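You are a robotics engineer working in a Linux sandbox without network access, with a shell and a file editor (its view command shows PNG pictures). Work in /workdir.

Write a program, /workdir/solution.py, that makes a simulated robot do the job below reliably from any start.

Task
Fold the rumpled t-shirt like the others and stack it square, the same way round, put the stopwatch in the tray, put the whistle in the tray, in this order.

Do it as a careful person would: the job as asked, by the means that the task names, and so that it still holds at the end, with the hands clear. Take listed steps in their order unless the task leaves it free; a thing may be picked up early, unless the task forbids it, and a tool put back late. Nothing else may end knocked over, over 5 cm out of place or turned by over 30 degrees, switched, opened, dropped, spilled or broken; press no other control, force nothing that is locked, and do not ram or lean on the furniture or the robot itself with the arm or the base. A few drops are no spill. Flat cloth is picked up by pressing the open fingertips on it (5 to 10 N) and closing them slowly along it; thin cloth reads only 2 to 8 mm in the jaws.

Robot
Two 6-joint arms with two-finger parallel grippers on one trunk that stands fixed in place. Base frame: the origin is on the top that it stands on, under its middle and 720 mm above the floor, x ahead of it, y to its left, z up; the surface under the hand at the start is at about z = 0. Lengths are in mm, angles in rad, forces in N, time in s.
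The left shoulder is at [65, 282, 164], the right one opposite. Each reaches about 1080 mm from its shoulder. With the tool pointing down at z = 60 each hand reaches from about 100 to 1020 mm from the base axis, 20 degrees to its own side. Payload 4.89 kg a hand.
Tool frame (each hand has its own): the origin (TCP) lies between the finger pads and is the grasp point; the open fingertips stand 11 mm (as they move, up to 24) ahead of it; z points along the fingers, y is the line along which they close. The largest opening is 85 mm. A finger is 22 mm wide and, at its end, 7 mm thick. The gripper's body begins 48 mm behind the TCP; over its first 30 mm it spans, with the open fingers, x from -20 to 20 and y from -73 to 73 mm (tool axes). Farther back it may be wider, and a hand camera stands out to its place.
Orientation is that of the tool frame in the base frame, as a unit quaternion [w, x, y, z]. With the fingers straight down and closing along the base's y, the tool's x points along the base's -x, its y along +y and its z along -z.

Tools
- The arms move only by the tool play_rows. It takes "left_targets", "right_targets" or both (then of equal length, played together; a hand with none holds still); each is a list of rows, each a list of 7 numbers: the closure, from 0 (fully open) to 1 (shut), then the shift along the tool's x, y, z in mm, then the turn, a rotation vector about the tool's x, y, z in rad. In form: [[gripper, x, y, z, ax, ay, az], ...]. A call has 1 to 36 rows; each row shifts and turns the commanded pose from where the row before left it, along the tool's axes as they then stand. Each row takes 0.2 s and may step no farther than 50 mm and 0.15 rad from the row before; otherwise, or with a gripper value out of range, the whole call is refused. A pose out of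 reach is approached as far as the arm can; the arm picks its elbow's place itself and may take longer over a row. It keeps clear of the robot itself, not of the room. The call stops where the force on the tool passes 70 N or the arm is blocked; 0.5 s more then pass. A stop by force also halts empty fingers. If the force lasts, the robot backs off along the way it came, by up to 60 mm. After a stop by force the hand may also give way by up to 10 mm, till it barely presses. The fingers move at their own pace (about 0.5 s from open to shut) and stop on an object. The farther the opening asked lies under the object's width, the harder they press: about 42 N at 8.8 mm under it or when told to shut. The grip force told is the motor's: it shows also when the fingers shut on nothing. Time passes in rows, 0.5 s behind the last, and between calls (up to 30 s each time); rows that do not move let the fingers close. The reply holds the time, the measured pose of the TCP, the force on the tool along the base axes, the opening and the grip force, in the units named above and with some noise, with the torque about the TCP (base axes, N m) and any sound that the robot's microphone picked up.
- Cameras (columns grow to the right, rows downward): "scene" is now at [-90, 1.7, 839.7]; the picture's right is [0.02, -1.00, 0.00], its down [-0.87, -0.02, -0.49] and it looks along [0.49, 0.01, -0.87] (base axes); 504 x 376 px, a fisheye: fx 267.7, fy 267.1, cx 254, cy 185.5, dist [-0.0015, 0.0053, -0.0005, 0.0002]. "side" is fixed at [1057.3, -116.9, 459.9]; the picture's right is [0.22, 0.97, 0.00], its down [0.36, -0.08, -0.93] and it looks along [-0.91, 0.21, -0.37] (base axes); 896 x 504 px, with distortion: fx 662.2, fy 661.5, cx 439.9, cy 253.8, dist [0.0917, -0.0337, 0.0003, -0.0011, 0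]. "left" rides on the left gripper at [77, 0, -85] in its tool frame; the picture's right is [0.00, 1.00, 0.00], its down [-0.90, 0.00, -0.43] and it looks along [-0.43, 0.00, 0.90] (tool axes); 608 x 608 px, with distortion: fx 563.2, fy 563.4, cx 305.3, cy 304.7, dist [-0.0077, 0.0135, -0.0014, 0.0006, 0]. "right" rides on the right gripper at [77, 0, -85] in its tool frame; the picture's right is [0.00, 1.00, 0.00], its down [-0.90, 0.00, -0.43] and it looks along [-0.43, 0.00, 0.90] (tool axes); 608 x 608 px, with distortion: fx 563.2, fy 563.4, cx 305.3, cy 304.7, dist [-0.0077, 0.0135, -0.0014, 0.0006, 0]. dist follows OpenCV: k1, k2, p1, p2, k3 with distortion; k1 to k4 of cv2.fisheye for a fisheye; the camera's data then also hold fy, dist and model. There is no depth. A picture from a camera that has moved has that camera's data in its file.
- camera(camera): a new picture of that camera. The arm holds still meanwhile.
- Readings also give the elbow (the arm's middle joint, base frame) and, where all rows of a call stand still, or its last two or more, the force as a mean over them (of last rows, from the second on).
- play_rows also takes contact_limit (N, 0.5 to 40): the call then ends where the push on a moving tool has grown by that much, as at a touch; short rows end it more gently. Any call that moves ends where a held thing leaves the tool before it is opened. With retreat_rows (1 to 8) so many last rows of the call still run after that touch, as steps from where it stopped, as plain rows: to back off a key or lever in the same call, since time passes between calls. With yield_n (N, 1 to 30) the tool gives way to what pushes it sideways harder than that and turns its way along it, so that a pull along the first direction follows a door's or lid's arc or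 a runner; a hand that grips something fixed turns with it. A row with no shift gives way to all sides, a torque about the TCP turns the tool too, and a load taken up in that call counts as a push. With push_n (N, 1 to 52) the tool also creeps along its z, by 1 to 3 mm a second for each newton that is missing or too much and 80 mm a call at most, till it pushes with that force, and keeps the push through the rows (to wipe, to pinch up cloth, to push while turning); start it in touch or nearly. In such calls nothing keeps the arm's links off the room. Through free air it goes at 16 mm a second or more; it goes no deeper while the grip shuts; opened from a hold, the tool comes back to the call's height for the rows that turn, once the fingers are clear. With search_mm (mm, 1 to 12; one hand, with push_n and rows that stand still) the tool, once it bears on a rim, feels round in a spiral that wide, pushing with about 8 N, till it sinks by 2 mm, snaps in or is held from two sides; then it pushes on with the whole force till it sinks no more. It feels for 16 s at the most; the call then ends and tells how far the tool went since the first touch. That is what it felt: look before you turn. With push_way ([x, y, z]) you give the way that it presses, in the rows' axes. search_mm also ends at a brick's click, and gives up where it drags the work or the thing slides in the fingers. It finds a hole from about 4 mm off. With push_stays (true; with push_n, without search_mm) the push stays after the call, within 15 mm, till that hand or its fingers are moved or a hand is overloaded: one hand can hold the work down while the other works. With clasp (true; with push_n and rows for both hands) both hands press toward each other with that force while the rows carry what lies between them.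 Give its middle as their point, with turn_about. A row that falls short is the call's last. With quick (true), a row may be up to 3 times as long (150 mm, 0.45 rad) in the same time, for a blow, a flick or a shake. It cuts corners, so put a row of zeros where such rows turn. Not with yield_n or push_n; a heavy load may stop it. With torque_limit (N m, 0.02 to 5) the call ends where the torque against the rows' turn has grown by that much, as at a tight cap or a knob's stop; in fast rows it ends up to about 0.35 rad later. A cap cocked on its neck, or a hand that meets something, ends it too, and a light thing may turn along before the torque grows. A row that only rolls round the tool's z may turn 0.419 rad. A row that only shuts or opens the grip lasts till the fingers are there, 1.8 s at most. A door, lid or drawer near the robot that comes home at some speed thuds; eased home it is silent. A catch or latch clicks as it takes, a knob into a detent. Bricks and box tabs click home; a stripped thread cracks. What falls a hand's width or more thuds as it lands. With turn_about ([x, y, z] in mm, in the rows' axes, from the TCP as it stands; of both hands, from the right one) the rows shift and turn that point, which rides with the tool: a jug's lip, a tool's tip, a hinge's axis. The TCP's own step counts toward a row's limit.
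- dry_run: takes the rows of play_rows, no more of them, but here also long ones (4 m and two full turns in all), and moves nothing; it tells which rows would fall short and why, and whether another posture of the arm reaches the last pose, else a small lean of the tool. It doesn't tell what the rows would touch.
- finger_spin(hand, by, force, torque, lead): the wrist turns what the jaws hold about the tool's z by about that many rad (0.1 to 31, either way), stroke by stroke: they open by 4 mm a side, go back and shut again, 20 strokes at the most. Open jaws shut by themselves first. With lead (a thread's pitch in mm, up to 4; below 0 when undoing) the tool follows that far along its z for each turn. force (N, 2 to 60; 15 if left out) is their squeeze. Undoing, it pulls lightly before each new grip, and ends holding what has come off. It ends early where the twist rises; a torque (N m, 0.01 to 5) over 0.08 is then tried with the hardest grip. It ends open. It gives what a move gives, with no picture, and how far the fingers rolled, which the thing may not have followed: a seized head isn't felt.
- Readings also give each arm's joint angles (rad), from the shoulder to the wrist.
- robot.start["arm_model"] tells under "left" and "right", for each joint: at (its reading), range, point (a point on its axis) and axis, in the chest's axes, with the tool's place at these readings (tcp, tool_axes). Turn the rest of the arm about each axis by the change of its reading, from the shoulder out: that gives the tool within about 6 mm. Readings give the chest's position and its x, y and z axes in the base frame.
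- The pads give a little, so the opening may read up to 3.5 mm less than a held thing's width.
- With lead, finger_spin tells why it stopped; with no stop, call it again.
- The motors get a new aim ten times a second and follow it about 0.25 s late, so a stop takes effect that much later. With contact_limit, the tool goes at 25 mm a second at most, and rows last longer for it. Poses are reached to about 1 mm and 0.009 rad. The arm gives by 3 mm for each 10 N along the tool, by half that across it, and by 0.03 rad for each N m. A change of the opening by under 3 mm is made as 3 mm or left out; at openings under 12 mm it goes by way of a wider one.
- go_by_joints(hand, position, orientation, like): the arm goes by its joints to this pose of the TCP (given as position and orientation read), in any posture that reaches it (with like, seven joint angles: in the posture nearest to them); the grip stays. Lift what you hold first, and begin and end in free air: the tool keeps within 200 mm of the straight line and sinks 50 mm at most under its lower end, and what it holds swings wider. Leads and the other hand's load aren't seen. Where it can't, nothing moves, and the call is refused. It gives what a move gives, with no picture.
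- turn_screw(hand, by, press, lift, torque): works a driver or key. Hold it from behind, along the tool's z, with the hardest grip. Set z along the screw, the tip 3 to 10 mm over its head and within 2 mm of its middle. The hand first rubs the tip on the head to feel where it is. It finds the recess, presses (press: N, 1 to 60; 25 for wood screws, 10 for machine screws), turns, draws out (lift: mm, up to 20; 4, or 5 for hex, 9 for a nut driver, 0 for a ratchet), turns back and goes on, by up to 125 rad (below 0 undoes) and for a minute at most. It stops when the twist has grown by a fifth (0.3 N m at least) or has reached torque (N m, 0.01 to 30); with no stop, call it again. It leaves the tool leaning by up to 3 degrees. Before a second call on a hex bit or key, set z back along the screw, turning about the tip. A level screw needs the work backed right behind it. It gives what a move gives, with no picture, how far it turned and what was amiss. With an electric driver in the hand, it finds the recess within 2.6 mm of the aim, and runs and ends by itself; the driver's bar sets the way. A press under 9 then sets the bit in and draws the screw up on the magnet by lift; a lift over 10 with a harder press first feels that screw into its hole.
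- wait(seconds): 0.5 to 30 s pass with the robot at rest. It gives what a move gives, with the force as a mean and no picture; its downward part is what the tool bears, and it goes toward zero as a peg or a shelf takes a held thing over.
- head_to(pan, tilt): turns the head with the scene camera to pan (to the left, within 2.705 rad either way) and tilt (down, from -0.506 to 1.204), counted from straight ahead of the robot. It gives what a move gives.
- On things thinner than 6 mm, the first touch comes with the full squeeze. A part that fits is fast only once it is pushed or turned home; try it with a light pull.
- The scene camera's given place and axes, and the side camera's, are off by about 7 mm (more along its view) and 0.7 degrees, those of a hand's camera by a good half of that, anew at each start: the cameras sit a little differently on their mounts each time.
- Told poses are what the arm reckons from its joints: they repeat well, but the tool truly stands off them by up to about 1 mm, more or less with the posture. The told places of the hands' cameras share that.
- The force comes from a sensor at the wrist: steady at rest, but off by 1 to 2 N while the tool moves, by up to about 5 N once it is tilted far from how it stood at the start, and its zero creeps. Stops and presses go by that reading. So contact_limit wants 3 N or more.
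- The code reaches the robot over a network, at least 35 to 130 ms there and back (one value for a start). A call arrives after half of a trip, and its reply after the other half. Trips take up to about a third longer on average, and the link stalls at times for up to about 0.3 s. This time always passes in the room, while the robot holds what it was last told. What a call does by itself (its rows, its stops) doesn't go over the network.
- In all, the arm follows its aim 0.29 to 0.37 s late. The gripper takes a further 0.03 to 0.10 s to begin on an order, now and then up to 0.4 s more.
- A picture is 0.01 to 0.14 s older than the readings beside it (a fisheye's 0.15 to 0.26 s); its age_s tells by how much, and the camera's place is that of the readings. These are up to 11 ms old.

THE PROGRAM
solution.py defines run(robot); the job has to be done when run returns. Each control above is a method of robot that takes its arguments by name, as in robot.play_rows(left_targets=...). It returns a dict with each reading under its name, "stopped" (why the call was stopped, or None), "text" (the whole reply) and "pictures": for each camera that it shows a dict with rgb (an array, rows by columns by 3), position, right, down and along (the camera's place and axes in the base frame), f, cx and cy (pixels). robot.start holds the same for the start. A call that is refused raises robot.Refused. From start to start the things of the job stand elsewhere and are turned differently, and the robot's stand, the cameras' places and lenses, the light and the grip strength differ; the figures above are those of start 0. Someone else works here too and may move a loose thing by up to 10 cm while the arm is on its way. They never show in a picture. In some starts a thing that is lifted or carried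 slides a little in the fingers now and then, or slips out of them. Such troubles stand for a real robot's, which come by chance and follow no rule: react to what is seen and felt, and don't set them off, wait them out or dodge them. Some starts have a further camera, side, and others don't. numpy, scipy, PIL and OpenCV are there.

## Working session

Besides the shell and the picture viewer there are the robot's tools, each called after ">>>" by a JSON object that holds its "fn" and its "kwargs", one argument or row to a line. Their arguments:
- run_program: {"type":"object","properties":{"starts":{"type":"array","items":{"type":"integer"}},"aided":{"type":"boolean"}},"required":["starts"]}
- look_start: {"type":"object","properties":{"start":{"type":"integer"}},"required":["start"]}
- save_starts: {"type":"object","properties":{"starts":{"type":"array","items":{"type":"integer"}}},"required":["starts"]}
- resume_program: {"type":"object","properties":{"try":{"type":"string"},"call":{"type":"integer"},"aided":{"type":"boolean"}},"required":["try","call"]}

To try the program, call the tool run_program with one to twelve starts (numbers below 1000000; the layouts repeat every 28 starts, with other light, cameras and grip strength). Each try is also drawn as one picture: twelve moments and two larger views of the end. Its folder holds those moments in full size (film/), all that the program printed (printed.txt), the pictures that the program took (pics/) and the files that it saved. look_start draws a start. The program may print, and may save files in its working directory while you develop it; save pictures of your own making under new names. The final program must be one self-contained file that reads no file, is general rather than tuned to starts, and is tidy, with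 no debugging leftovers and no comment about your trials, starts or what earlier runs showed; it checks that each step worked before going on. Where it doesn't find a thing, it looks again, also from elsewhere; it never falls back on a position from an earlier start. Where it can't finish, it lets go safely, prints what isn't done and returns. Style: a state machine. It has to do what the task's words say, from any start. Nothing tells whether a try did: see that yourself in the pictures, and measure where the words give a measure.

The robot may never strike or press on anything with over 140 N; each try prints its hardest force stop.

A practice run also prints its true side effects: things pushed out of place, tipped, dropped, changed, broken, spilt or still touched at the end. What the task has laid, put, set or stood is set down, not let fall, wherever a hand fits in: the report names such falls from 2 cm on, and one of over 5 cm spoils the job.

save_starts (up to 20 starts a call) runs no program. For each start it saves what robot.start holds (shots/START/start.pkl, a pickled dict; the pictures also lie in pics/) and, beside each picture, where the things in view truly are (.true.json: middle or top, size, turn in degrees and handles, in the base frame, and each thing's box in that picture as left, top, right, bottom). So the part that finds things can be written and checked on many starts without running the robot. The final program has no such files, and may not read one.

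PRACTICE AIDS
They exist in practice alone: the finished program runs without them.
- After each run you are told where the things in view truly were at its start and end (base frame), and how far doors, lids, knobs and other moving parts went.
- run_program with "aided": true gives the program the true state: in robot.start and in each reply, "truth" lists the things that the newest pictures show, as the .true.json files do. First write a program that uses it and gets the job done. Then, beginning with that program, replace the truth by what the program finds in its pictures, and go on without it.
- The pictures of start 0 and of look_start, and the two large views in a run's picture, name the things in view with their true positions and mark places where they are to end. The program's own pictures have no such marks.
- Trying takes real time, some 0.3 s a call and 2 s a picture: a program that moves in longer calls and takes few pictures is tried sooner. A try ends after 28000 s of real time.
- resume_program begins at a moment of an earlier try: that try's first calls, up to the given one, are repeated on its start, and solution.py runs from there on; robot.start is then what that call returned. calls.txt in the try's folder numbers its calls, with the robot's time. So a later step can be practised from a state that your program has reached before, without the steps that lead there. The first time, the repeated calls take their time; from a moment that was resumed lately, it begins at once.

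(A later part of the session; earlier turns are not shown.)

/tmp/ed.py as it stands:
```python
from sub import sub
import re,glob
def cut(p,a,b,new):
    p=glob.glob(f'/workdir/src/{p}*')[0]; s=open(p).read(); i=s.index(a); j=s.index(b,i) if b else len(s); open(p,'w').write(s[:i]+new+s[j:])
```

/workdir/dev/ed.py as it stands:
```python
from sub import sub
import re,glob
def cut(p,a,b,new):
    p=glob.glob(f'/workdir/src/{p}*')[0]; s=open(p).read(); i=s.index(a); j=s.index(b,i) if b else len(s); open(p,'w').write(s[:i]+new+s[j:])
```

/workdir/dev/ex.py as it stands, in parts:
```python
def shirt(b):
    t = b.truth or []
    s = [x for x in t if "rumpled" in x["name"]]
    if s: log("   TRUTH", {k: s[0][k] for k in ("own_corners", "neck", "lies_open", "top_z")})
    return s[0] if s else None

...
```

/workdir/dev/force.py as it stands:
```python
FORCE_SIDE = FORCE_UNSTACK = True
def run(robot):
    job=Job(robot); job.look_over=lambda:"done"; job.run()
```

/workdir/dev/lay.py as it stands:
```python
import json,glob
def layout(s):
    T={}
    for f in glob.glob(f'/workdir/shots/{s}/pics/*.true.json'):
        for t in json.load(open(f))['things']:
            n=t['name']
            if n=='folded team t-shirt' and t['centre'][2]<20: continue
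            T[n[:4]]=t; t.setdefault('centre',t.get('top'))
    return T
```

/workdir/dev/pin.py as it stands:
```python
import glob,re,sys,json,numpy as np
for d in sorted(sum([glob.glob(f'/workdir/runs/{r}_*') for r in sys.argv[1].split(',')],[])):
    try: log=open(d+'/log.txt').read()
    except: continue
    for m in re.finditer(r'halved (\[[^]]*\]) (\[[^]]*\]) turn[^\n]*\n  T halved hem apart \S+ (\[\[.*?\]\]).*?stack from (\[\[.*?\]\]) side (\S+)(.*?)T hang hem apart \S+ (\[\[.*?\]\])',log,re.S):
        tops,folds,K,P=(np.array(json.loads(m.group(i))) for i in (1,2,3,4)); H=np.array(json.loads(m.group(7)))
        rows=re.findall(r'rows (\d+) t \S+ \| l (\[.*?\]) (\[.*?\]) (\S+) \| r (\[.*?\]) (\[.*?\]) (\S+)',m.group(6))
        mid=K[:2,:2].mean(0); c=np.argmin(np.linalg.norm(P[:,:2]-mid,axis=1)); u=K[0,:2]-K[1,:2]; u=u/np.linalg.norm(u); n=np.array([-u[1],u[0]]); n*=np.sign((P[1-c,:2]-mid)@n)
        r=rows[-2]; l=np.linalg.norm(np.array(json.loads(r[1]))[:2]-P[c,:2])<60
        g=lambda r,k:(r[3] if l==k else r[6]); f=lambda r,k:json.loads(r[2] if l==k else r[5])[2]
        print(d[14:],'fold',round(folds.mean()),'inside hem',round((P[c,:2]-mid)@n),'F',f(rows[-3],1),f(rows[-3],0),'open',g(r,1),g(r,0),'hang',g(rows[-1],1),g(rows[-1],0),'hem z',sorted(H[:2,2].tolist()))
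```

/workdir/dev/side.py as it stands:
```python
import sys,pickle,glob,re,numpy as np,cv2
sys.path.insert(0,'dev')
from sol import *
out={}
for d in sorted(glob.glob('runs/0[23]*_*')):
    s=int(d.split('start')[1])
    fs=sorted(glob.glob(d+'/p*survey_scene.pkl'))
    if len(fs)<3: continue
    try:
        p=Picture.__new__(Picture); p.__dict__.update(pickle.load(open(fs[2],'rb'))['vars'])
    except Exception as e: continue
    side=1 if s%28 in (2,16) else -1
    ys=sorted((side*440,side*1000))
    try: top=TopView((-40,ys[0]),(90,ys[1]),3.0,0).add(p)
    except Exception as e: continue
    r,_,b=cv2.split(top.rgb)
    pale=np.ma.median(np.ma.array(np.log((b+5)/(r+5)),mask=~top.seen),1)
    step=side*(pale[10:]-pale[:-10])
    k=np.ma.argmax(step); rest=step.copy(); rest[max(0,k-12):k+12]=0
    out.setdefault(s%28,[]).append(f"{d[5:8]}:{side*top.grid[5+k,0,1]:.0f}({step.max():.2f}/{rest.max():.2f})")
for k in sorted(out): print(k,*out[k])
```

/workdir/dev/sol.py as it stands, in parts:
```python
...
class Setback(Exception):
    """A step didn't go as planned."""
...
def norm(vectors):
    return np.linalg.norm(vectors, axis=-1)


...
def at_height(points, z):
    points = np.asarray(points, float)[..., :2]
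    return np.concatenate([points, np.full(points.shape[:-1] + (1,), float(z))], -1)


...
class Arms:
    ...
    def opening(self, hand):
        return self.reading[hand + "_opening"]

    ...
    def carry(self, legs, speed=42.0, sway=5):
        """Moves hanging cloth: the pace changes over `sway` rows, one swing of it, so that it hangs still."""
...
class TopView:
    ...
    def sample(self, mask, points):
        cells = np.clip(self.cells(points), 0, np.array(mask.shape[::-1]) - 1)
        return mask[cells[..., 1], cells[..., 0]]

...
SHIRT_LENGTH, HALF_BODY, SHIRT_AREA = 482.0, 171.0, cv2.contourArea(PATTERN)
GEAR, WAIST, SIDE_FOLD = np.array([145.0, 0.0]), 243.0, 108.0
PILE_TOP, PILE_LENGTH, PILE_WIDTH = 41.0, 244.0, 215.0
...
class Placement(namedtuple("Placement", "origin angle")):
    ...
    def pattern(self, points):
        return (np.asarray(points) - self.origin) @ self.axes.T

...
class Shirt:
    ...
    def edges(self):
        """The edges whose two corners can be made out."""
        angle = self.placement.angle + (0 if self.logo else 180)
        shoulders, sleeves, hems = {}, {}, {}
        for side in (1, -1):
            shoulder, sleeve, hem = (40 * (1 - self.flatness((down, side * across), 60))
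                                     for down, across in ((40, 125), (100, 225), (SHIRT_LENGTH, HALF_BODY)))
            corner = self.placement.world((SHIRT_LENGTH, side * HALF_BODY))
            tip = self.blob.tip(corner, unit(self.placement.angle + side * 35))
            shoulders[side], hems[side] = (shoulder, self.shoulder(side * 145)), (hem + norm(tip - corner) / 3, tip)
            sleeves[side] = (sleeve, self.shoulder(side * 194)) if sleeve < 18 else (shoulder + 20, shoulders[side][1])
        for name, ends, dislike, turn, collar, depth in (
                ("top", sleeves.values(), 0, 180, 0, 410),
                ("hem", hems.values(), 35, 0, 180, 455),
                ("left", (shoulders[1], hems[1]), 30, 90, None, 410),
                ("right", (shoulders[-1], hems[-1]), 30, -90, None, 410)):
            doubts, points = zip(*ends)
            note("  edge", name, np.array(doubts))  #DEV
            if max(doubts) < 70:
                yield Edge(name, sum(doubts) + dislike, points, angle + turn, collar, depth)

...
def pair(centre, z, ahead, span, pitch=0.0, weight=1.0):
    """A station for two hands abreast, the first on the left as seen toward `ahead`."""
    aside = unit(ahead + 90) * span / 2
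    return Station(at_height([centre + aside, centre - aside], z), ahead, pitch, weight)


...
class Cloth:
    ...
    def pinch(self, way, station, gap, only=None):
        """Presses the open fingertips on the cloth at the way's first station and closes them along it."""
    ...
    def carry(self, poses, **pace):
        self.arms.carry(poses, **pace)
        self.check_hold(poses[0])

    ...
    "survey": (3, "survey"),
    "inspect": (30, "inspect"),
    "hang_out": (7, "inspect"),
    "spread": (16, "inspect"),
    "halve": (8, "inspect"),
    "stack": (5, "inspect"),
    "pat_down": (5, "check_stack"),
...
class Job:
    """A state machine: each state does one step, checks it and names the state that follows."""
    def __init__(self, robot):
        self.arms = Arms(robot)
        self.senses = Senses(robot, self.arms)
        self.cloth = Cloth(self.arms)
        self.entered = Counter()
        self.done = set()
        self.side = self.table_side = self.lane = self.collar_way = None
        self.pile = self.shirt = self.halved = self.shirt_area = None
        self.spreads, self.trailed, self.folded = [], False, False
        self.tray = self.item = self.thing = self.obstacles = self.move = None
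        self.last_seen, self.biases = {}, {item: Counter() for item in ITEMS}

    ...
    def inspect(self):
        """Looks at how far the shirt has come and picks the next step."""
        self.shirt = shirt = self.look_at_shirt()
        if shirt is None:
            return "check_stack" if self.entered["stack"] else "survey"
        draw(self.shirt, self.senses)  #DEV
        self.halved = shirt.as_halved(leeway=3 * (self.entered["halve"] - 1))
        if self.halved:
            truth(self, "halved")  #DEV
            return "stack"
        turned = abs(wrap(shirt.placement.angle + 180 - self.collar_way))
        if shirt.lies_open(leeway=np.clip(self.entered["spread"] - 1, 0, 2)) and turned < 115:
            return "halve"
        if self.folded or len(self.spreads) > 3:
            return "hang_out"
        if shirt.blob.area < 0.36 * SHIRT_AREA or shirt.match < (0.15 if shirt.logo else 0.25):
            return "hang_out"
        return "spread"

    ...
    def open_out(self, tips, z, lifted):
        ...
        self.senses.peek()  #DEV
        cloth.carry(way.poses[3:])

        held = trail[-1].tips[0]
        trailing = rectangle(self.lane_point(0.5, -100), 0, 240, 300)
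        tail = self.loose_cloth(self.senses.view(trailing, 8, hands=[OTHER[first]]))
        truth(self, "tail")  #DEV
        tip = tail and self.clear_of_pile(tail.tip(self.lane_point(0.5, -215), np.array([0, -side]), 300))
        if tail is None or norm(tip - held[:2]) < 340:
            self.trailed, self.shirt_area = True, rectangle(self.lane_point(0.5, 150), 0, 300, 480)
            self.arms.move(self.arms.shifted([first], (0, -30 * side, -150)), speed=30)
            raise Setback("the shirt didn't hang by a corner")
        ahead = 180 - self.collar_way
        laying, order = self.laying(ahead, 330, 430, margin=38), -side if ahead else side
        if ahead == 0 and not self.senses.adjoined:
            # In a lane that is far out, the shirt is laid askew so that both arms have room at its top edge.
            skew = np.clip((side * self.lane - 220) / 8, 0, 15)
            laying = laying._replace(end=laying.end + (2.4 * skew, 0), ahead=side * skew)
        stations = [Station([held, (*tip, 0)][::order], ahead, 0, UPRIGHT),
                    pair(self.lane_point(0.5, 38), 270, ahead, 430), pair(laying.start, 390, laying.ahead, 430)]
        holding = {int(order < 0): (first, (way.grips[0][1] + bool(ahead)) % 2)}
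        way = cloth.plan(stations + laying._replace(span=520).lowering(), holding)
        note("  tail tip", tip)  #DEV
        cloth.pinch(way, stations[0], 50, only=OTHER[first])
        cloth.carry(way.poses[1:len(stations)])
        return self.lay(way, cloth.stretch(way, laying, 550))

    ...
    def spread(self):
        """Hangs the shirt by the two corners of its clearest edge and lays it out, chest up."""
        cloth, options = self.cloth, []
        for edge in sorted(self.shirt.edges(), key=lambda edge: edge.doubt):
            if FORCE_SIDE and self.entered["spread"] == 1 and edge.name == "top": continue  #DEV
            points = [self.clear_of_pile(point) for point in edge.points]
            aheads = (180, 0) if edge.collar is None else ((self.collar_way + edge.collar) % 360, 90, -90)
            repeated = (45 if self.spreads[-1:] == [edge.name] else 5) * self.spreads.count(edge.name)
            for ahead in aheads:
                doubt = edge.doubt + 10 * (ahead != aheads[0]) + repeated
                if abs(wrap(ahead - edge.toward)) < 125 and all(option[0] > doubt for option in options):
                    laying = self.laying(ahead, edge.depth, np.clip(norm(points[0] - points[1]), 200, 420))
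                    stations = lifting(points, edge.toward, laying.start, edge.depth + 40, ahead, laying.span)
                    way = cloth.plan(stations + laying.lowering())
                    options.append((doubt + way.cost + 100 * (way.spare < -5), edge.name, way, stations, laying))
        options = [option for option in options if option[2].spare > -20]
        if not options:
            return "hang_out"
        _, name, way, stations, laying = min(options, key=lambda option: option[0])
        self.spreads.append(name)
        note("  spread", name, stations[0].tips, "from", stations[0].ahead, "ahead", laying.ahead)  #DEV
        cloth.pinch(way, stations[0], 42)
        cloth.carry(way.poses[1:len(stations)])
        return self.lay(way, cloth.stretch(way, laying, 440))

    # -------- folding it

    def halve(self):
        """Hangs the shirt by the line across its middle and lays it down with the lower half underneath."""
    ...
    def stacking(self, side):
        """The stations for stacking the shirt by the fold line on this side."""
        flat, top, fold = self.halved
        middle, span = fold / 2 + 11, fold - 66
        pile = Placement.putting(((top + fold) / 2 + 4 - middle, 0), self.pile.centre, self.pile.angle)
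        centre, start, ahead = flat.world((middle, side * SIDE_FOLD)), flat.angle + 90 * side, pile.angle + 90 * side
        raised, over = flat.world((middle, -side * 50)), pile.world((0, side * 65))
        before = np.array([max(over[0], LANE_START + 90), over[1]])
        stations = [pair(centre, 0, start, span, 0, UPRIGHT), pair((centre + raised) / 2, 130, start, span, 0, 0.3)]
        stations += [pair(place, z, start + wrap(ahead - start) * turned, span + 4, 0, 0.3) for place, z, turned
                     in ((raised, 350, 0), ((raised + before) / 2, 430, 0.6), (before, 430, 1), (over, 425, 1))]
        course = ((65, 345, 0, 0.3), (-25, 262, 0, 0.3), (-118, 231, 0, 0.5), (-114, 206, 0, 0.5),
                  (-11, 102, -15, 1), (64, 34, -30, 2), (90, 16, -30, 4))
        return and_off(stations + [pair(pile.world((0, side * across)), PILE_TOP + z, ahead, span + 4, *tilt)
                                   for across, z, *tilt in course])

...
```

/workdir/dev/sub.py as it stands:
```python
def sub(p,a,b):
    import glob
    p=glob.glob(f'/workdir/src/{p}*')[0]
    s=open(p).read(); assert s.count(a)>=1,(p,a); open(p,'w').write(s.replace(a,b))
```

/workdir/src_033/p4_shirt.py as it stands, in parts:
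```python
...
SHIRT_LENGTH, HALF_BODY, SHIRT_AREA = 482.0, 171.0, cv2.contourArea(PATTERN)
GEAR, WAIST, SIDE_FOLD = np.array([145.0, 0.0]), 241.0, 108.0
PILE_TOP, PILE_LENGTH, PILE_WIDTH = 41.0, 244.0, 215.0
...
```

View /workdir/v/a.png

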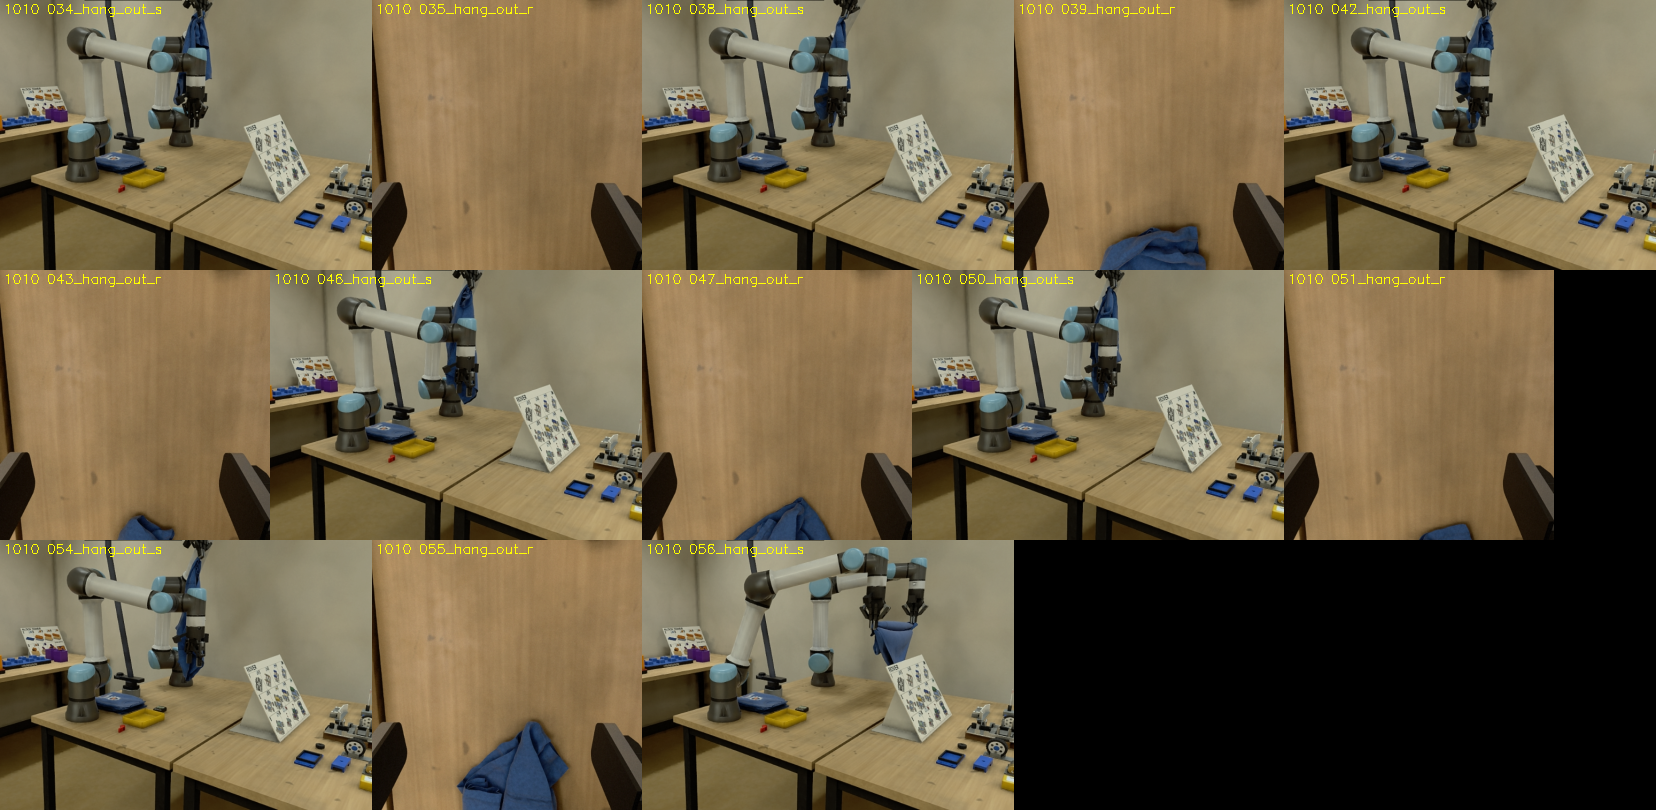

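```bash
cd /workdir; cat > dev/insp.py <<'E'
import glob,re,sys
R=[]
for d in sorted(sum([glob.glob(f'/workdir/runs/{r}_*') for r in sys.argv[1].split(',')],[])):
    try: log=open(d+'/log.txt').read()
    except: continue
    P=log.split('STATE inspect')[1:]; I=[]
    for p in P:
        m=re.search(r'match (\S+) logo (\w+).*?share (\S+)',p,re.S); n=re.search(r'STATE (\w+)',p); e=re.search(r'  spread (\w+).*ahead (\S+)',p)
        I.append((m and (m.group(2)[0],float(m.group(1)),float(m.group(3))),n and n.group(1),e and e.groups(),'SETBACK' in p))
    for k,(a,b) in enumerate(zip(I,I[1:])):
        if a[0] and a[1]=='spread':
            rest=[x[1] for x in I[k+1:]]; n=next((i for i,x in enumerate(rest) if x!='spread'),len(rest)-1)
            R.append((a[0],a[2],a[3],b[0],f'{n}+{rest[n]}',d[14:]))
ok=[r for r in R if r[4]=='0+halve' and r[0][1]>0.5]
print(len(ok),'good first time with match>0.5', sum(r[0][0]=='T' for r in ok),'with logo')
for r in sorted((r for r in R if r not in ok),key=lambda r:r[0]): print(*r)
E
python3 dev/insp.py 031,032,033,034,035,036,037,038,047
```

```text
85 good first time with match>0.5 85 with logo
('F', 0.27, 0.39) ('top', '180') False ('F', 0.42, 0.66) 1+check_stack 033_start68
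('F', 0.35, 0.55) ('top', '7.0') True ('F', 0.35, 0.55) 3+hang_out 047_start1010
('F', 0.35, 0.55) ('right', '7.0') True ('T', 0.19, 0.56) 2+hang_out 047_start1010
('F', 0.38, 0.5) ('hem', '90') False ('F', 0.44, 0.54) 2+None 047_start1010
('F', 0.4, 0.58) ('top', '90') False ('F', 0.75, 0.9) 3+hang_out 033_start58
('F', 0.42, 0.66) ('left', '180') True None 0+check_stack 033_start68
('F', 0.44, 0.54) ('top', '7.0') False ('F', 0.56, 0.78) 1+None 047_start1010
('F', 0.45, 0.74) ('hem', '90') False ('F', 0.53, 0.82) 1+hang_out 033_start58
('F', 0.53, 0.82) ('top', '0') False ('T', 0.45, 0.81) 0+hang_out 033_start58
('F', 0.56, 0.78) ('left', '7.0') False ('T', -0.26, 0.76) 0+None 047_start1010
('F', 0.63, 0.78) ('top', '180') False ('T', 0.63, 0.81) 1+halve 033_start77
('F', 0.75, 0.9) ('right', '0') False ('F', 0.45, 0.74) 2+hang_out 033_start58
('F', 0.78, 0.95) ('right', '7.0') True ('F', 0.18, 0.14) 0+hang_out 047_start1010
('T', 0.19, 0.56) ('left', '7.0') False ('F', 0.78, 0.95) 1+hang_out 047_start1010
('T', 0.27, 0.53) ('top', '0') False ('T', 0.56, 0.87) 0+halve 038_start268
('T', 0.31, 0.59) ('top', '180') False ('T', 0.83, 0.95) 1+halve 032_start80
('T', 0.42, 0.56) ('top', '0') False ('T', 0.56, 0.84) 2+halve 038_start268
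('T', 0.44, 0.57) ('top', '180') False ('T', 0.78, 0.94) 0+halve 032_start73
('T', 0.45, 0.56) ('top', '180') False ('T', 0.89, 0.97) 0+halve 037_start236
('T', 0.47, 0.59) ('top', '2.83') False ('T', 0.9, 0.97) 0+halve 047_start380
('T', 0.49, 0.82) ('top', '0') False ('T', 0.6, 0.85) 1+halve 038_start254
('T', 0.53, 0.61) ('top', '90') True ('T', 0.53, 0.61) 3+halve 038_start254
('T', 0.53, 0.61) ('left', '0') False ('T', 0.49, 0.82) 2+halve 038_start254
('T', 0.56, 0.84) ('top', '0') False ('T', 0.57, 0.84) 1+halve 038_start268
('T', 0.59, 0.7) ('left', '180') False ('T', 0.78, 0.91) 2+halve 033_start68
('T', 0.61, 0.69) ('left', '0') False ('T', 0.63, 0.86) 1+halve 033_start58
('T', 0.62, 0.71) ('left', '180') False ('T', 0.85, 0.97) 2+halve 033_start63
('T', 0.64, 0.72) ('left', '180') False ('T', 0.82, 0.94) 2+halve 033_start77
('T', 0.78, 0.91) ('right', '0') False ('T', 0.83, 0.96) 1+halve 033_start68
('T', 0.82, 0.94) ('hem', '0') False ('T', 0.68, 0.93) 1+halve 033_start77
('T', 0.85, 0.97) ('top', '180') False ('T', 0.84, 1.0) 1+halve 033_start63
```

```bash
cd /workdir; PYTHONPATH=dev:$PYTHONPATH python3 - <<'E'
from ed import *
sub('p4','243.0, 108.0','241.0, 108.0')
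sub('p4','''            if max(doubts) < 70:''','''            if max(doubts) < 70 and self.blob.top.sample(self.blob.mask, points).all():''')
sub('p6','(0.15 if shirt.logo else 0.25)','(0.22 if shirt.logo else 0.5)')
sub('p6','"hang_out": (7,','"hang_out": (12,')
sub('p6','"inspect": (30,','"inspect": (40,')
sub('p6','"stack": (5,','"stack": (7,')
sub('p6','''        middle, span = fold / 2 + 11, fold - 66
''','''        # The pinch at the collar's end must take the hem that lies underneath as well.
        upper = np.clip(50 + 1.5 * (fold - 255), 48, 70) + 12 * self.thin_pinches
        middle, span = (upper + fold - 22) / 2, fold - 22 - upper
''')
sub('p6','''        cloth.pinch(way, stations[0], 42)
        cloth.carry(way.poses[1:6])
''','''        cloth.pinch(way, stations[0], 42)
        at_collar, _ = way.grips[np.argmin(self.halved.placement.pattern(stations[0].tips[:, :2])[:, 0])]
        if self.arms.opening(at_collar) < 3.5 and self.thin_pinches < 2:
            self.thin_pinches += 1
            raise Setback("a hand has only the upper layer in it")
        cloth.carry(way.poses[1:6])
''')
sub('p6','''        self.spreads, self.trailed, self.folded = [], False, False
        self.tray''','''        self.spreads, self.trailed, self.folded, self.thin_pinches = [], False, False, 0
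        self.tray''')
sub('p6','''        self.spreads, self.trailed, self.folded = [], False, False
        first''','''        self.spreads, self.trailed, self.folded, self.thin_pinches = [], False, False, 0
        first''')
sub('p6','norm(tip - held[:2]) < 340:','norm(tip - held[:2]) < 245:')
sub('p6','''        ahead = 180 - self.collar_way
        laying, order = self.laying(ahead, 330, 430, margin=38)''','''        ahead, span = 180 - self.collar_way, min(430, norm(at_height(tip, 0) - held) + 20)
        laying, order = self.laying(ahead, 330, span, margin=38)''')
sub('p6','270, ahead, 430), pair(laying.start, 390, laying.ahead, 430)]','270, ahead, span), pair(laying.start, 390, laying.ahead, span)]')
E
grep -h "tail tip" -B4 runs/03[678]_*/log.txt | grep "tail tip\|rows" | awk 'NR<=8' | cut -c1-150; cat dev/turn.py dev/side.py dev/force.py 2>/dev/null | head -20
cat > dev/redo.py <<'E'
FORCE_UNSTACK=True
LIMIT=620
def run(robot):
    job=Job(robot); job.look_over=lambda:"done"; job.run()
E
python3 dev/build.py dev/redo.py; python3 dev/fake.py 0 2; grep -c "" /tmp/f/log.txt; grep "SETBACK\|TIGHT" /tmp/f/log.txt
```

```text
  rows 13 t 35.8 | l [462.0, -178.0, 331.0] [0.2, -0.6, 1.6] 85.2 | r [468.0, -676.0, 194.0] [0.4, 0.2, 0.8] 2.9
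  tail tip [461.51, -227.9]
  rows 14 t 38.0 | l [447.0, -221.0, 272.0] [0.4, 0.0, -0.1] 85.2 | r [476.0, -661.0, 194.0] [-0.8, 0.0, -0.1] 2.4
  tail tip [503.58, -238.5]
  rows 14 t 33.5 | l [445.0, -205.0, 274.0] [1.1, 0.4, -0.1] 85.2 | r [473.0, -645.0, 195.0] [-1.3, 0.6, -0.1] 3.6
  tail tip [475.6, -233.85]
  rows 13 t 33.1 | l [518.0, -170.0, 326.0] [0.2, 0.8, -0.3] 85.2 | r [457.0, -670.0, 195.0] [-0.2, -0.1, 0.2] 2.8
  tail tip [464.05, -249.98]
import sys,os; sys.path.insert(0,'/workdir/dev')
from sol import *
os.chdir('/tmp/f')
rolls={'left':0,'right':0}
for lane,edge,ts in ((-70,700,510),(-190,690,690),(-290,680,690),(-335,665,800),(-385,695,780)):
    Postures.wall=-1,ts+85
    print(lane,end=': ')
    for turn,fwd,out in ((0,0,38),(0,35,20),(6,28,30),(10,30,38),(10,45,30),(15,40,38),(20,40,38)):
        end=np.array([edge-63+fwd,lane-out]); ahead=-turn
        L=Laying(end,ahead,330,430); mid=np.array([(275+edge-25)/2,lane-38])
        st=[Station([(mid[0],lane+115,0),(mid[0],max(lane-325,90-ts),170)],0,0,UPRIGHT),pair(mid,270,ahead,430),pair(L.start,390,ahead,430)]
        w=plan_way(st+L._replace(span=550).lowering(),rolls,{1:('right',1)})
        res=[]
        for d in ((0,0),(-18,-10)):
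            P=Placement(end+d,ahead); pts=P.world([(-305,45),(-65,-238)])
            L2=Laying(np.array([275.,lane]),180,410,372)
            w2=plan_way(lifting(pts,ahead+221,L2.start,450,180,372)+L2.lowering(),rolls,{})
            res.append(round(w2.spare))
        print((turn,fwd,out),f'{w.spare:.0f}/{w.cost:.0f}',res,end=' | ')
    print()
1814 lines
310
   TIGHT [34.7, -59.98, 182.79]
SETBACK the shirt didn't hang by a corner
```

```bash
cd /workdir; grep -B9 -A3 "TIGHT" /tmp/f/log.txt | cut -c1-150
```

```text
  stretch 550 [0.0, 0.0, 0.0, 0.0, 0.0, 0.0, 0.0]
  picture 20 side
  plan (('left', 0), ('right', 0)) spare 92.03 cost 0.21
  rows 17 t 172.1 | l [655.0, -22.0, 32.0] [0.0, 0.0, 0.0] 4 | r [610.0, -570.0, 32.0] [0.0, 0.0, 0.0] 4
  rows 4 t 173.6 | l [685.0, -24.0, 96.0] [0.0, 0.0, 0.0] 26.0 | r [640.0, -572.0, 96.0] [0.0, 0.0, 0.0] 26.0
 -> inspect
===== 2
STATE survey 0.0
  picture 1 scene
   TIGHT [34.7, -59.98, 182.79]
  rows 27 t 6.1 | l [560.0, 32.0, 358.0] [0.0, 0.0, 0.0] 85.0 | r [32.0, -203.0, 335.0] [0.0, 0.0, 0.0] 85.0
  picture 2 right
  found pile [60.92, -187.48] 180.97 231.87 213.63
```

>>> {"fn": "run_program", "kwargs": {
  "starts": [1010,408,311,313,316,319,322],
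  "aided": true
}}

```text
start 1010: the program ran to its end; ended at 509 s after 202 calls; force stops 0; side effects: none; picture: runs/048_start1010/film.png
truly, at the start (base frame, mm): rumpled team t-shirt middle [207.0, 187.0, 26.0], its own corners (two of the hem, then the upper outer ends) [[160.0, 150.0, 6.0], [173.0, 202.0, 2.0], [225.0, 157.0, 1.0], [166.0, 327.0, 7.0]], the middle of its top edge [235.0, 234.0, 2.0], 20% lying open; stopwatch middle [253.0, -133.0, 10.0], turned -4.0 degrees; match tray top [304.0, -290.0, 4.0], turned -92.0 degrees; whistle middle [301.0, -439.0, 9.0], turned -87.0 degrees; leaflet middle [727.0, 50.0, 133.0], turned 90.0 degrees
truly, at the end (base frame, mm): rumpled team t-shirt middle [55.0, -188.0, 53.0], its own corners (two of the hem, then the upper outer ends) [[165.0, -142.0, 43.0], [142.0, -185.0, 43.0], [76.0, -172.0, 42.0], [83.0, -226.0, 56.0]], the middle of its top edge [175.0, -192.0, 46.0], 28% lying open; stopwatch middle [253.0, -133.0, 10.0], turned -4.0 degrees; match tray top [304.0, -290.0, 4.0], turned -92.0 degrees; whistle middle [301.0, -439.0, 9.0], turned -87.0 degrees; leaflet middle [727.0, 50.0, 133.0], turned 90.0 degrees
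Setback in unstack: the shirt didn't hang by a corner
Setback in hang_out: the shirt didn't hang by a corner
Not done: the stopwatch isn't in the tray
Not done: the whistle isn't in the tray

start 408: the program ran to its end; ended at 535 s after 204 calls; force stops 0; side effects: none; picture: runs/048_start408/film.png
truly, at the start (base frame, mm): rumpled team t-shirt middle [279.0, 210.0, 26.0], its own corners (two of the hem, then the upper outer ends) [[222.0, 196.0, 6.0], [255.0, 238.0, 2.0], [284.0, 176.0, 1.0], [300.0, 355.0, 7.0]], the middle of its top edge [325.0, 242.0, 2.0], 20% lying open; stopwatch middle [384.0, -50.0, 10.0], turned 116.0 degrees; match tray top [369.0, -330.0, 4.0], turned 172.0 degrees; whistle middle [419.0, -178.0, 9.0], turned -115.0 degrees; leaflet middle [777.0, 100.0, 133.0], turned 90.0 degrees; tray middle [369.0, -330.0, 15.0], turned 172.0 degrees
truly, at the end (base frame, mm): rumpled team t-shirt middle [71.0, -201.0, 54.0], its own corners (two of the hem, then the upper outer ends) [[199.0, -162.0, 41.0], [194.0, -238.0, 43.0], [88.0, -163.0, 42.0], [97.0, -241.0, 51.0]], the middle of its top edge [184.0, -201.0, 51.0], 26% lying open; stopwatch middle [384.0, -50.0, 10.0], turned 116.0 degrees; match tray top [369.0, -330.0, 4.0], turned 172.0 degrees; whistle middle [419.0, -178.0, 9.0], turned -115.0 degrees; leaflet middle [777.0, 100.0, 133.0], turned 90.0 degrees; tray middle [369.0, -330.0, 15.0], turned 172.0 degrees
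Setback in unstack: the shirt didn't hang by a corner
Setback in hang_out: the shirt didn't hang by a corner
Not done: the stopwatch isn't in the tray
Not done: the whistle isn't in the tray

start 311: the program ran to its end; ended at 416 s after 175 calls; force stops 0; side effects: none; picture: runs/048_start311/film.png
truly, at the start (base frame, mm): rumpled team t-shirt middle [352.0, -156.0, 26.0], its own corners (two of the hem, then the upper outer ends) [[405.0, -128.0, 6.0], [382.0, -177.0, 2.0], [339.0, -123.0, 1.0], [365.0, -301.0, 7.0]], the middle of its top edge [315.0, -197.0, 2.0], 21% lying open; stopwatch middle [95.0, 98.0, 10.0], turned 172.0 degrees; match tray top [246.0, 340.0, 4.0], turned 88.0 degrees; whistle middle [397.0, 486.0, 9.0], turned -125.0 degrees; folded team t-shirt middle [526.0, 261.0, 31.0], turned 93.0 degrees; folded team t-shirt middle [517.0, 256.0, 10.0], turned 90.0 degrees
truly, at the end (base frame, mm): rumpled team t-shirt middle [536.0, 256.0, 53.0], its own corners (two of the hem, then the upper outer ends) [[409.0, 211.0, 43.0], [406.0, 277.0, 42.0], [513.0, 224.0, 42.0], [511.0, 280.0, 51.0]], the middle of its top edge [430.0, 249.0, 48.0], 29% lying open; stopwatch middle [95.0, 98.0, 10.0], turned 172.0 degrees; match tray top [246.0, 340.0, 4.0], turned 88.0 degrees; whistle middle [397.0, 486.0, 9.0], turned -125.0 degrees; folded team t-shirt middle [526.0, 261.0, 31.0], turned 92.0 degrees; folded team t-shirt middle [517.0, 256.0, 10.0], turned 90.0 degrees; tray middle [246.0, 340.0, 15.0], turned 88.0 degrees
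Setback in unstack: the shirt didn't hang by a corner
Setback in hang_out: the shirt didn't hang by a corner
Not done: the stopwatch isn't in the tray
Not done: the whistle isn't in the tray

start 313: the program ran to its end; ended at 427 s after 174 calls; force stops 0; side effects: none; picture: runs/048_start313/film.png
truly, at the start (base frame, mm): rumpled team t-shirt middle [355.0, -300.0, 26.0], its own corners (two of the hem, then the upper outer ends) [[404.0, -267.0, 6.0], [388.0, -318.0, 2.0], [339.0, -269.0, 1.0], [385.0, -443.0, 7.0]], the middle of its top edge [323.0, -346.0, 2.0], 20% lying open; stopwatch middle [248.0, 47.0, 10.0], turned 105.0 degrees; match tray top [208.0, 265.0, 4.0], turned 180.0 degrees; whistle middle [189.0, 383.0, 9.0], turned 165.0 degrees; folded team t-shirt middle [527.0, 107.0, 31.0], turned 88.0 degrees; folded team t-shirt middle [518.0, 106.0, 10.0], turned 85.0 degrees
truly, at the end (base frame, mm): rumpled team t-shirt middle [538.0, 107.0, 53.0], its own corners (two of the hem, then the upper outer ends) [[407.0, 69.0, 44.0], [421.0, 135.0, 43.0], [521.0, 86.0, 42.0], [519.0, 135.0, 52.0]], the middle of its top edge [425.0, 119.0, 57.0], 29% lying open; stopwatch middle [248.0, 47.0, 10.0], turned 105.0 degrees; match tray top [208.0, 265.0, 4.0], turned 180.0 degrees; whistle middle [189.0, 383.0, 9.0], turned 165.0 degrees; folded team t-shirt middle [527.0, 107.0, 31.0], turned 88.0 degrees; folded team t-shirt middle [518.0, 106.0, 10.0], turned 85.0 degrees; tray middle [208.0, 265.0, 15.0], turned 180.0 degrees
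Setback in unstack: the shirt didn't hang by a corner
Setback in hang_out: the shirt didn't hang by a corner
Not done: the stopwatch isn't in the tray
Not done: the whistle isn't in the tray

start 316: the program ran to its end; ended at 540 s after 233 calls; force stops 0; side effects: none; picture: runs/048_start316/film.png
truly, at the start (base frame, mm): rumpled team t-shirt middle [429.0, -142.0, 26.0], its own corners (two of the hem, then the upper outer ends) [[482.0, -115.0, 6.0], [459.0, -164.0, 2.0], [416.0, -110.0, 1.0], [441.0, -288.0, 7.0]], the middle of its top edge [392.0, -184.0, 2.0], 20% lying open; stopwatch middle [207.0, 412.0, 10.0], turned -94.0 degrees; match tray top [220.0, 114.0, 4.0], turned 24.0 degrees; whistle middle [359.0, 461.0, 9.0], turned -14.0 degrees; folded team t-shirt middle [524.0, 280.0, 31.0], turned 96.0 degrees; folded team t-shirt middle [511.0, 270.0, 10.0], turned 94.0 degrees; tray middle [220.0, 114.0, 15.0], turned 24.0 degrees
truly, at the end (base frame, mm): rumpled team t-shirt middle [532.0, 282.0, 53.0], its own corners (two of the hem, then the upper outer ends) [[451.0, 254.0, 46.0], [414.0, 315.0, 43.0], [509.0, 243.0, 42.0], [491.0, 309.0, 54.0]], the middle of its top edge [403.0, 278.0, 43.0], 28% lying open; stopwatch middle [207.0, 412.0, 10.0], turned -94.0 degrees; match tray top [220.0, 114.0, 4.0], turned 24.0 degrees; whistle middle [359.0, 461.0, 9.0], turned -14.0 degrees; folded team t-shirt middle [524.0, 280.0, 31.0], turned 96.0 degrees; folded team t-shirt middle [511.0, 270.0, 10.0], turned 94.0 degrees; tray middle [220.0, 114.0, 15.0], turned 24.0 degrees
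Setback in unstack: the shirt didn't hang by a corner
Setback in hang_out: the shirt didn't hang by a corner
Not done: the stopwatch isn't in the tray
Not done: the whistle isn't in the tray

start 319: the program ran to its end; ended at 573 s after 235 calls; force stops 0; side effects: none; picture: runs/048_start319/film.png
truly, at the start (base frame, mm): rumpled team t-shirt middle [362.0, -281.0, 26.0], its own corners (two of the hem, then the upper outer ends) [[410.0, -246.0, 6.0], [395.0, -298.0, 2.0], [344.0, -251.0, 1.0], [396.0, -423.0, 7.0]], the middle of its top edge [331.0, -328.0, 2.0], 20% lying open; stopwatch middle [165.0, -34.0, 10.0], turned 137.0 degrees; match tray top [245.0, 335.0, 4.0], turned 80.0 degrees; whistle middle [430.0, 388.0, 9.0], turned -72.0 degrees; folded team t-shirt middle [489.0, 144.0, 31.0], turned 90.0 degrees; folded team t-shirt middle [480.0, 140.0, 10.0], turned 87.0 degrees; tray middle [245.0, 335.0, 15.0], turned 80.0 degrees
truly, at the end (base frame, mm): rumpled team t-shirt middle [493.0, 148.0, 52.0], its own corners (two of the hem, then the upper outer ends) [[380.0, 101.0, 43.0], [374.0, 177.0, 43.0], [462.0, 108.0, 42.0], [469.0, 173.0, 50.0]], the middle of its top edge [375.0, 146.0, 49.0], 29% lying open; stopwatch middle [165.0, -34.0, 10.0], turned 137.0 degrees; match tray top [245.0, 335.0, 4.0], turned 80.0 degrees; whistle middle [430.0, 388.0, 9.0], turned -72.0 degrees; folded team t-shirt middle [489.0, 144.0, 31.0], turned 90.0 degrees; folded team t-shirt middle [480.0, 140.0, 10.0], turned 87.0 degrees; tray middle [245.0, 335.0, 15.0], turned 80.0 degrees
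Setback in unstack: the shirt didn't hang by a corner
Setback in hang_out: the shirt didn't hang by a corner
Setback in hang_out: stopped in row 1 (left hand): the held thing left the tool; the commanded pose is now the measured one
Setback in hang_out: the shirt didn't hang by a corner
Not done: the stopwatch isn't in the tray
Not done: the whistle isn't in the tray

start 322: the program ran to its end; ended at 628 s after 281 calls; force stops 0; side effects: none; picture: runs/048_start322/film.png
truly, at the start (base frame, mm): rumpled team t-shirt middle [393.0, -116.0, 26.0], its own corners (two of the hem, then the upper outer ends) [[449.0, -95.0, 6.0], [420.0, -141.0, 2.0], [384.0, -82.0, 1.0], [388.0, -262.0, 7.0]], the middle of its top edge [351.0, -152.0, 2.0], 20% lying open; stopwatch middle [244.0, 98.0, 10.0], turned -45.0 degrees; match tray top [201.0, 235.0, 4.0], turned -4.0 degrees; whistle middle [476.0, 542.0, 9.0], turned 97.0 degrees; folded team t-shirt middle [482.0, 175.0, 31.0], turned 89.0 degrees; folded team t-shirt middle [473.0, 173.0, 10.0], turned 86.0 degrees
truly, at the end (base frame, mm): rumpled team t-shirt middle [471.0, -164.0, 5.0], its own corners (two of the hem, then the upper outer ends) [[282.0, -403.0, 13.0], [612.0, -411.0, 2.0], [701.0, -62.0, -29.0], [279.0, -35.0, 1.0]], the middle of its top edge [486.0, -78.0, 6.0], 79% lying open; stopwatch middle [244.0, 98.0, 10.0], turned -45.0 degrees; match tray top [201.0, 235.0, 4.0], turned -4.0 degrees; whistle middle [476.0, 542.0, 9.0], turned 97.0 degrees; folded team t-shirt middle [482.0, 175.0, 31.0], turned 89.0 degrees; folded team t-shirt middle [473.0, 173.0, 10.0], turned 86.0 degrees; tray middle [201.0, 235.0, 15.0], turned -4.0 degrees
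Setback in unstack: the shirt didn't hang by a corner
Setback in hang_out: the shirt didn't hang by a corner
Setback in hang_out: the shirt didn't hang by a corner
Not done: the t-shirt isn't neatly on its pile
Not done: the stopwatch isn't in the tray
Not done: the whistle isn't in the tray
```

```bash
cd /workdir; python3 dev/pin.py 048; python3 dev/m.py 048 | cut -c1-190; grep -h STACK runs/048*/log.txt; python3 dev/insp.py 048; python3 dev/st.py 048; cp v/a.png v/b.png; python3 dev/v.py 048 'd0[2-9]*png' 200 322,316
```

```text
048_start1010 fold 260 inside hem 26 F 9.6 7.8 open 8.0 7.7 hang 7.7 4.0 hem z [154, 368]
048_start1010 fold 260 inside hem 19 F 7.3 10.6 open 7.2 6.4 hang 6.7 6.4 hem z [136, 377]
048_start311 fold 255 inside hem 28 F 6.6 6.7 open 7.2 8.1 hang 4.8 4.5 hem z [158, 369]
048_start311 fold 247 inside hem 33 F 7.9 7.9 open 3.9 6.9 hang 3.6 3.9 hem z [160, 371]
048_start313 fold 255 inside hem 23 F 6.5 6.6 open 6.8 7.2 hang 6.5 6.5 hem z [155, 373]
048_start313 fold 253 inside hem 32 F 5.8 3.3 open 7.2 6.8 hang 6.8 4.3 hem z [161, 371]
048_start316 fold 258 inside hem 23 F 7.9 9.9 open 7.2 4.0 hang 7.2 4.0 hem z [156, 371]
048_start316 fold 262 inside hem 2 F 6.0 5.4 open 6.4 7.2 hang 6.4 4.4 hem z [173, 355]
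048_start319 fold 256 inside hem 17 F 6.9 9.4 open 7.9 4.9 hang 4.9 4.3 hem z [173, 368]
048_start319 fold 256 inside hem 26 F 6.6 11.9 open 6.8 7.6 hang 6.5 4.0 hem z [146, 375]
048_start322 fold 258 inside hem 26 F 6.1 8.1 open 6.1 6.3 hang 6.1 6.3 hem z [154, 382]
048_start408 fold 252 inside hem 27 F 9.8 6.4 open 6.8 6.4 hang 4.4 5.9 hem z [158, 373]
048_start408 fold 250 inside hem 29 F 9.4 8.7 open 8.4 7.7 hang 4.4 6.8 hem z [163, 369]
48_start311 ['-1'] corners [[-124, -105], [-127, 95], [125, -97], [114, 97]] neck [-96, -9] hem [[-119, -46], [-119, 20]] mid [10, -5] z 73.0 est [0, 0] 0.2 {}
48_start313 ['-1'] corners [[-125, -102], [-118, 98], [126, -93], [127, 88]] neck [-102, 8] hem [[-119, -42], [-107, 24]] mid [11, 0] z 72.0 est [0, 2] 0.4 {}
48_start316 ['-1'] corners [[-114, -101], [-107, 111], [124, -90], [107, 95]] neck [-121, 11] hem [[-75, -18], [-106, 46]] mid [8, 1] z 81.0 est [1, 0] -0.4 {}
48_start319 ['-1'] corners [[-118, -95], [-122, 105], [113, -100], [116, 106]] neck [-114, 2] hem [[-109, -43], [-115, 33]] mid [4, 4] z 70.0 est [0, 0] 0.0 {}
48_start322 ['-1'] corners [[-110, -102], [-116, 99], [117, -101], [115, 104]] neck [-117, -4] hem [[-112, -50], [-101, 24]] mid [5, 1] z 73.0 est [-1, 1] 1.0 {}
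48_start408 ['-1'] corners [[-121, -97], [-108, 111], [118, -98], [85, 86]] neck [-104, 4] hem [[-122, -34], [-111, 42]] mid [9, -4] z 92.0 est [1, 1] -1.8 {}
no pile
  STACK [-130.0, -110.0] [128.0, 106.0] logo [16.25, 5.75] -3.76 fill 0.84 creases 0.01
  STACK [-122.0, -116.0] [138.0, 106.0] logo [12.0, -4.0] -3.02 fill 0.8 creases 0.01
  STACK [-117.06, -109.6] [126.01, 103.53] logo [22.93, -8.08] -1.17 fill 0.92 creases 0.01
  STACK [-125.33, -122.77] [124.13, 100.0] logo [27.36, -3.6] 3.37 fill 0.9 creases 0.01
  STACK [-128.0, -112.0] [122.0, 110.0] logo [12.67, 2.22] 0.63 fill 0.91 creases 0.0
  STACK [-124.35, -108.67] [130.04, 105.31] logo [26.21, 6.64] 0.43 fill 0.93 creases 0.01
  STACK [-125.28, -108.06] [127.08, 106.79] logo [18.01, 0.49] -4.35 fill 0.92 creases 0.0
  STACK [-132.07, -105.76] [124.93, 107.72] logo [6.56, 2.62] -1.5 fill 0.88 creases 0.01
  STACK [-128.0, -110.0] [126.0, 106.0] logo [17.0, -5.0] -1.34 fill 0.91 creases 0.01
  STACK [-130.0, -110.0] [120.0, 114.0] logo [16.67, 6.22] 1.59 fill 0.92 creases 0.01
  STACK [-130.0, -110.0] [122.0, 108.0] logo [12.0, 0.0] 0.34 fill 0.92 creases 0.0
  STACK [-127.82, -112.03] [124.94, 108.17] logo [15.9, -6.11] -3.14 fill 0.83 creases 0.01
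  STACK [-117.87, -111.83] [121.42, 107.85] logo [23.86, -4.13] -20.09 fill 0.83 creases 0.01
14 good first time with match>0.5 10 with logo
('F', 0.57, 0.65) ('top', '-90') False ('F', 0.7, 0.86) 1+halve 048_start1010
('F', 0.6, 0.81) ('left', '180') False ('F', 0.67, 0.85) 2+hang_out 048_start322
('F', 0.63, 0.72) ('top', '90') False ('T', -0.36, 0.86) 0+hang_out 048_start322
('F', 0.63, 0.72) ('top', '90') False ('F', 0.6, 0.84) 0+spread 048_start322
('F', 0.64, 0.76) ('top', '180') False ('F', 0.6, 0.81) 3+hang_out 048_start322
('F', 0.64, 0.78) ('top', '180') False ('T', 0.58, 0.79) 1+halve 048_start319
('F', 0.66, 0.79) ('top', '0.0') False ('T', 0.66, 0.86) 2+halve 048_start408
('F', 0.67, 0.85) ('left', '180') False ('T', 0.67, 0.87) 1+hang_out 048_start322
('T', 0.66, 0.86) ('top', '0.0') False ('T', 0.67, 0.87) 1+halve 048_start408
('T', 0.67, 0.87) ('top', '180') False ('T', 0.39, 0.71) 0+hang_out 048_start322
20
```

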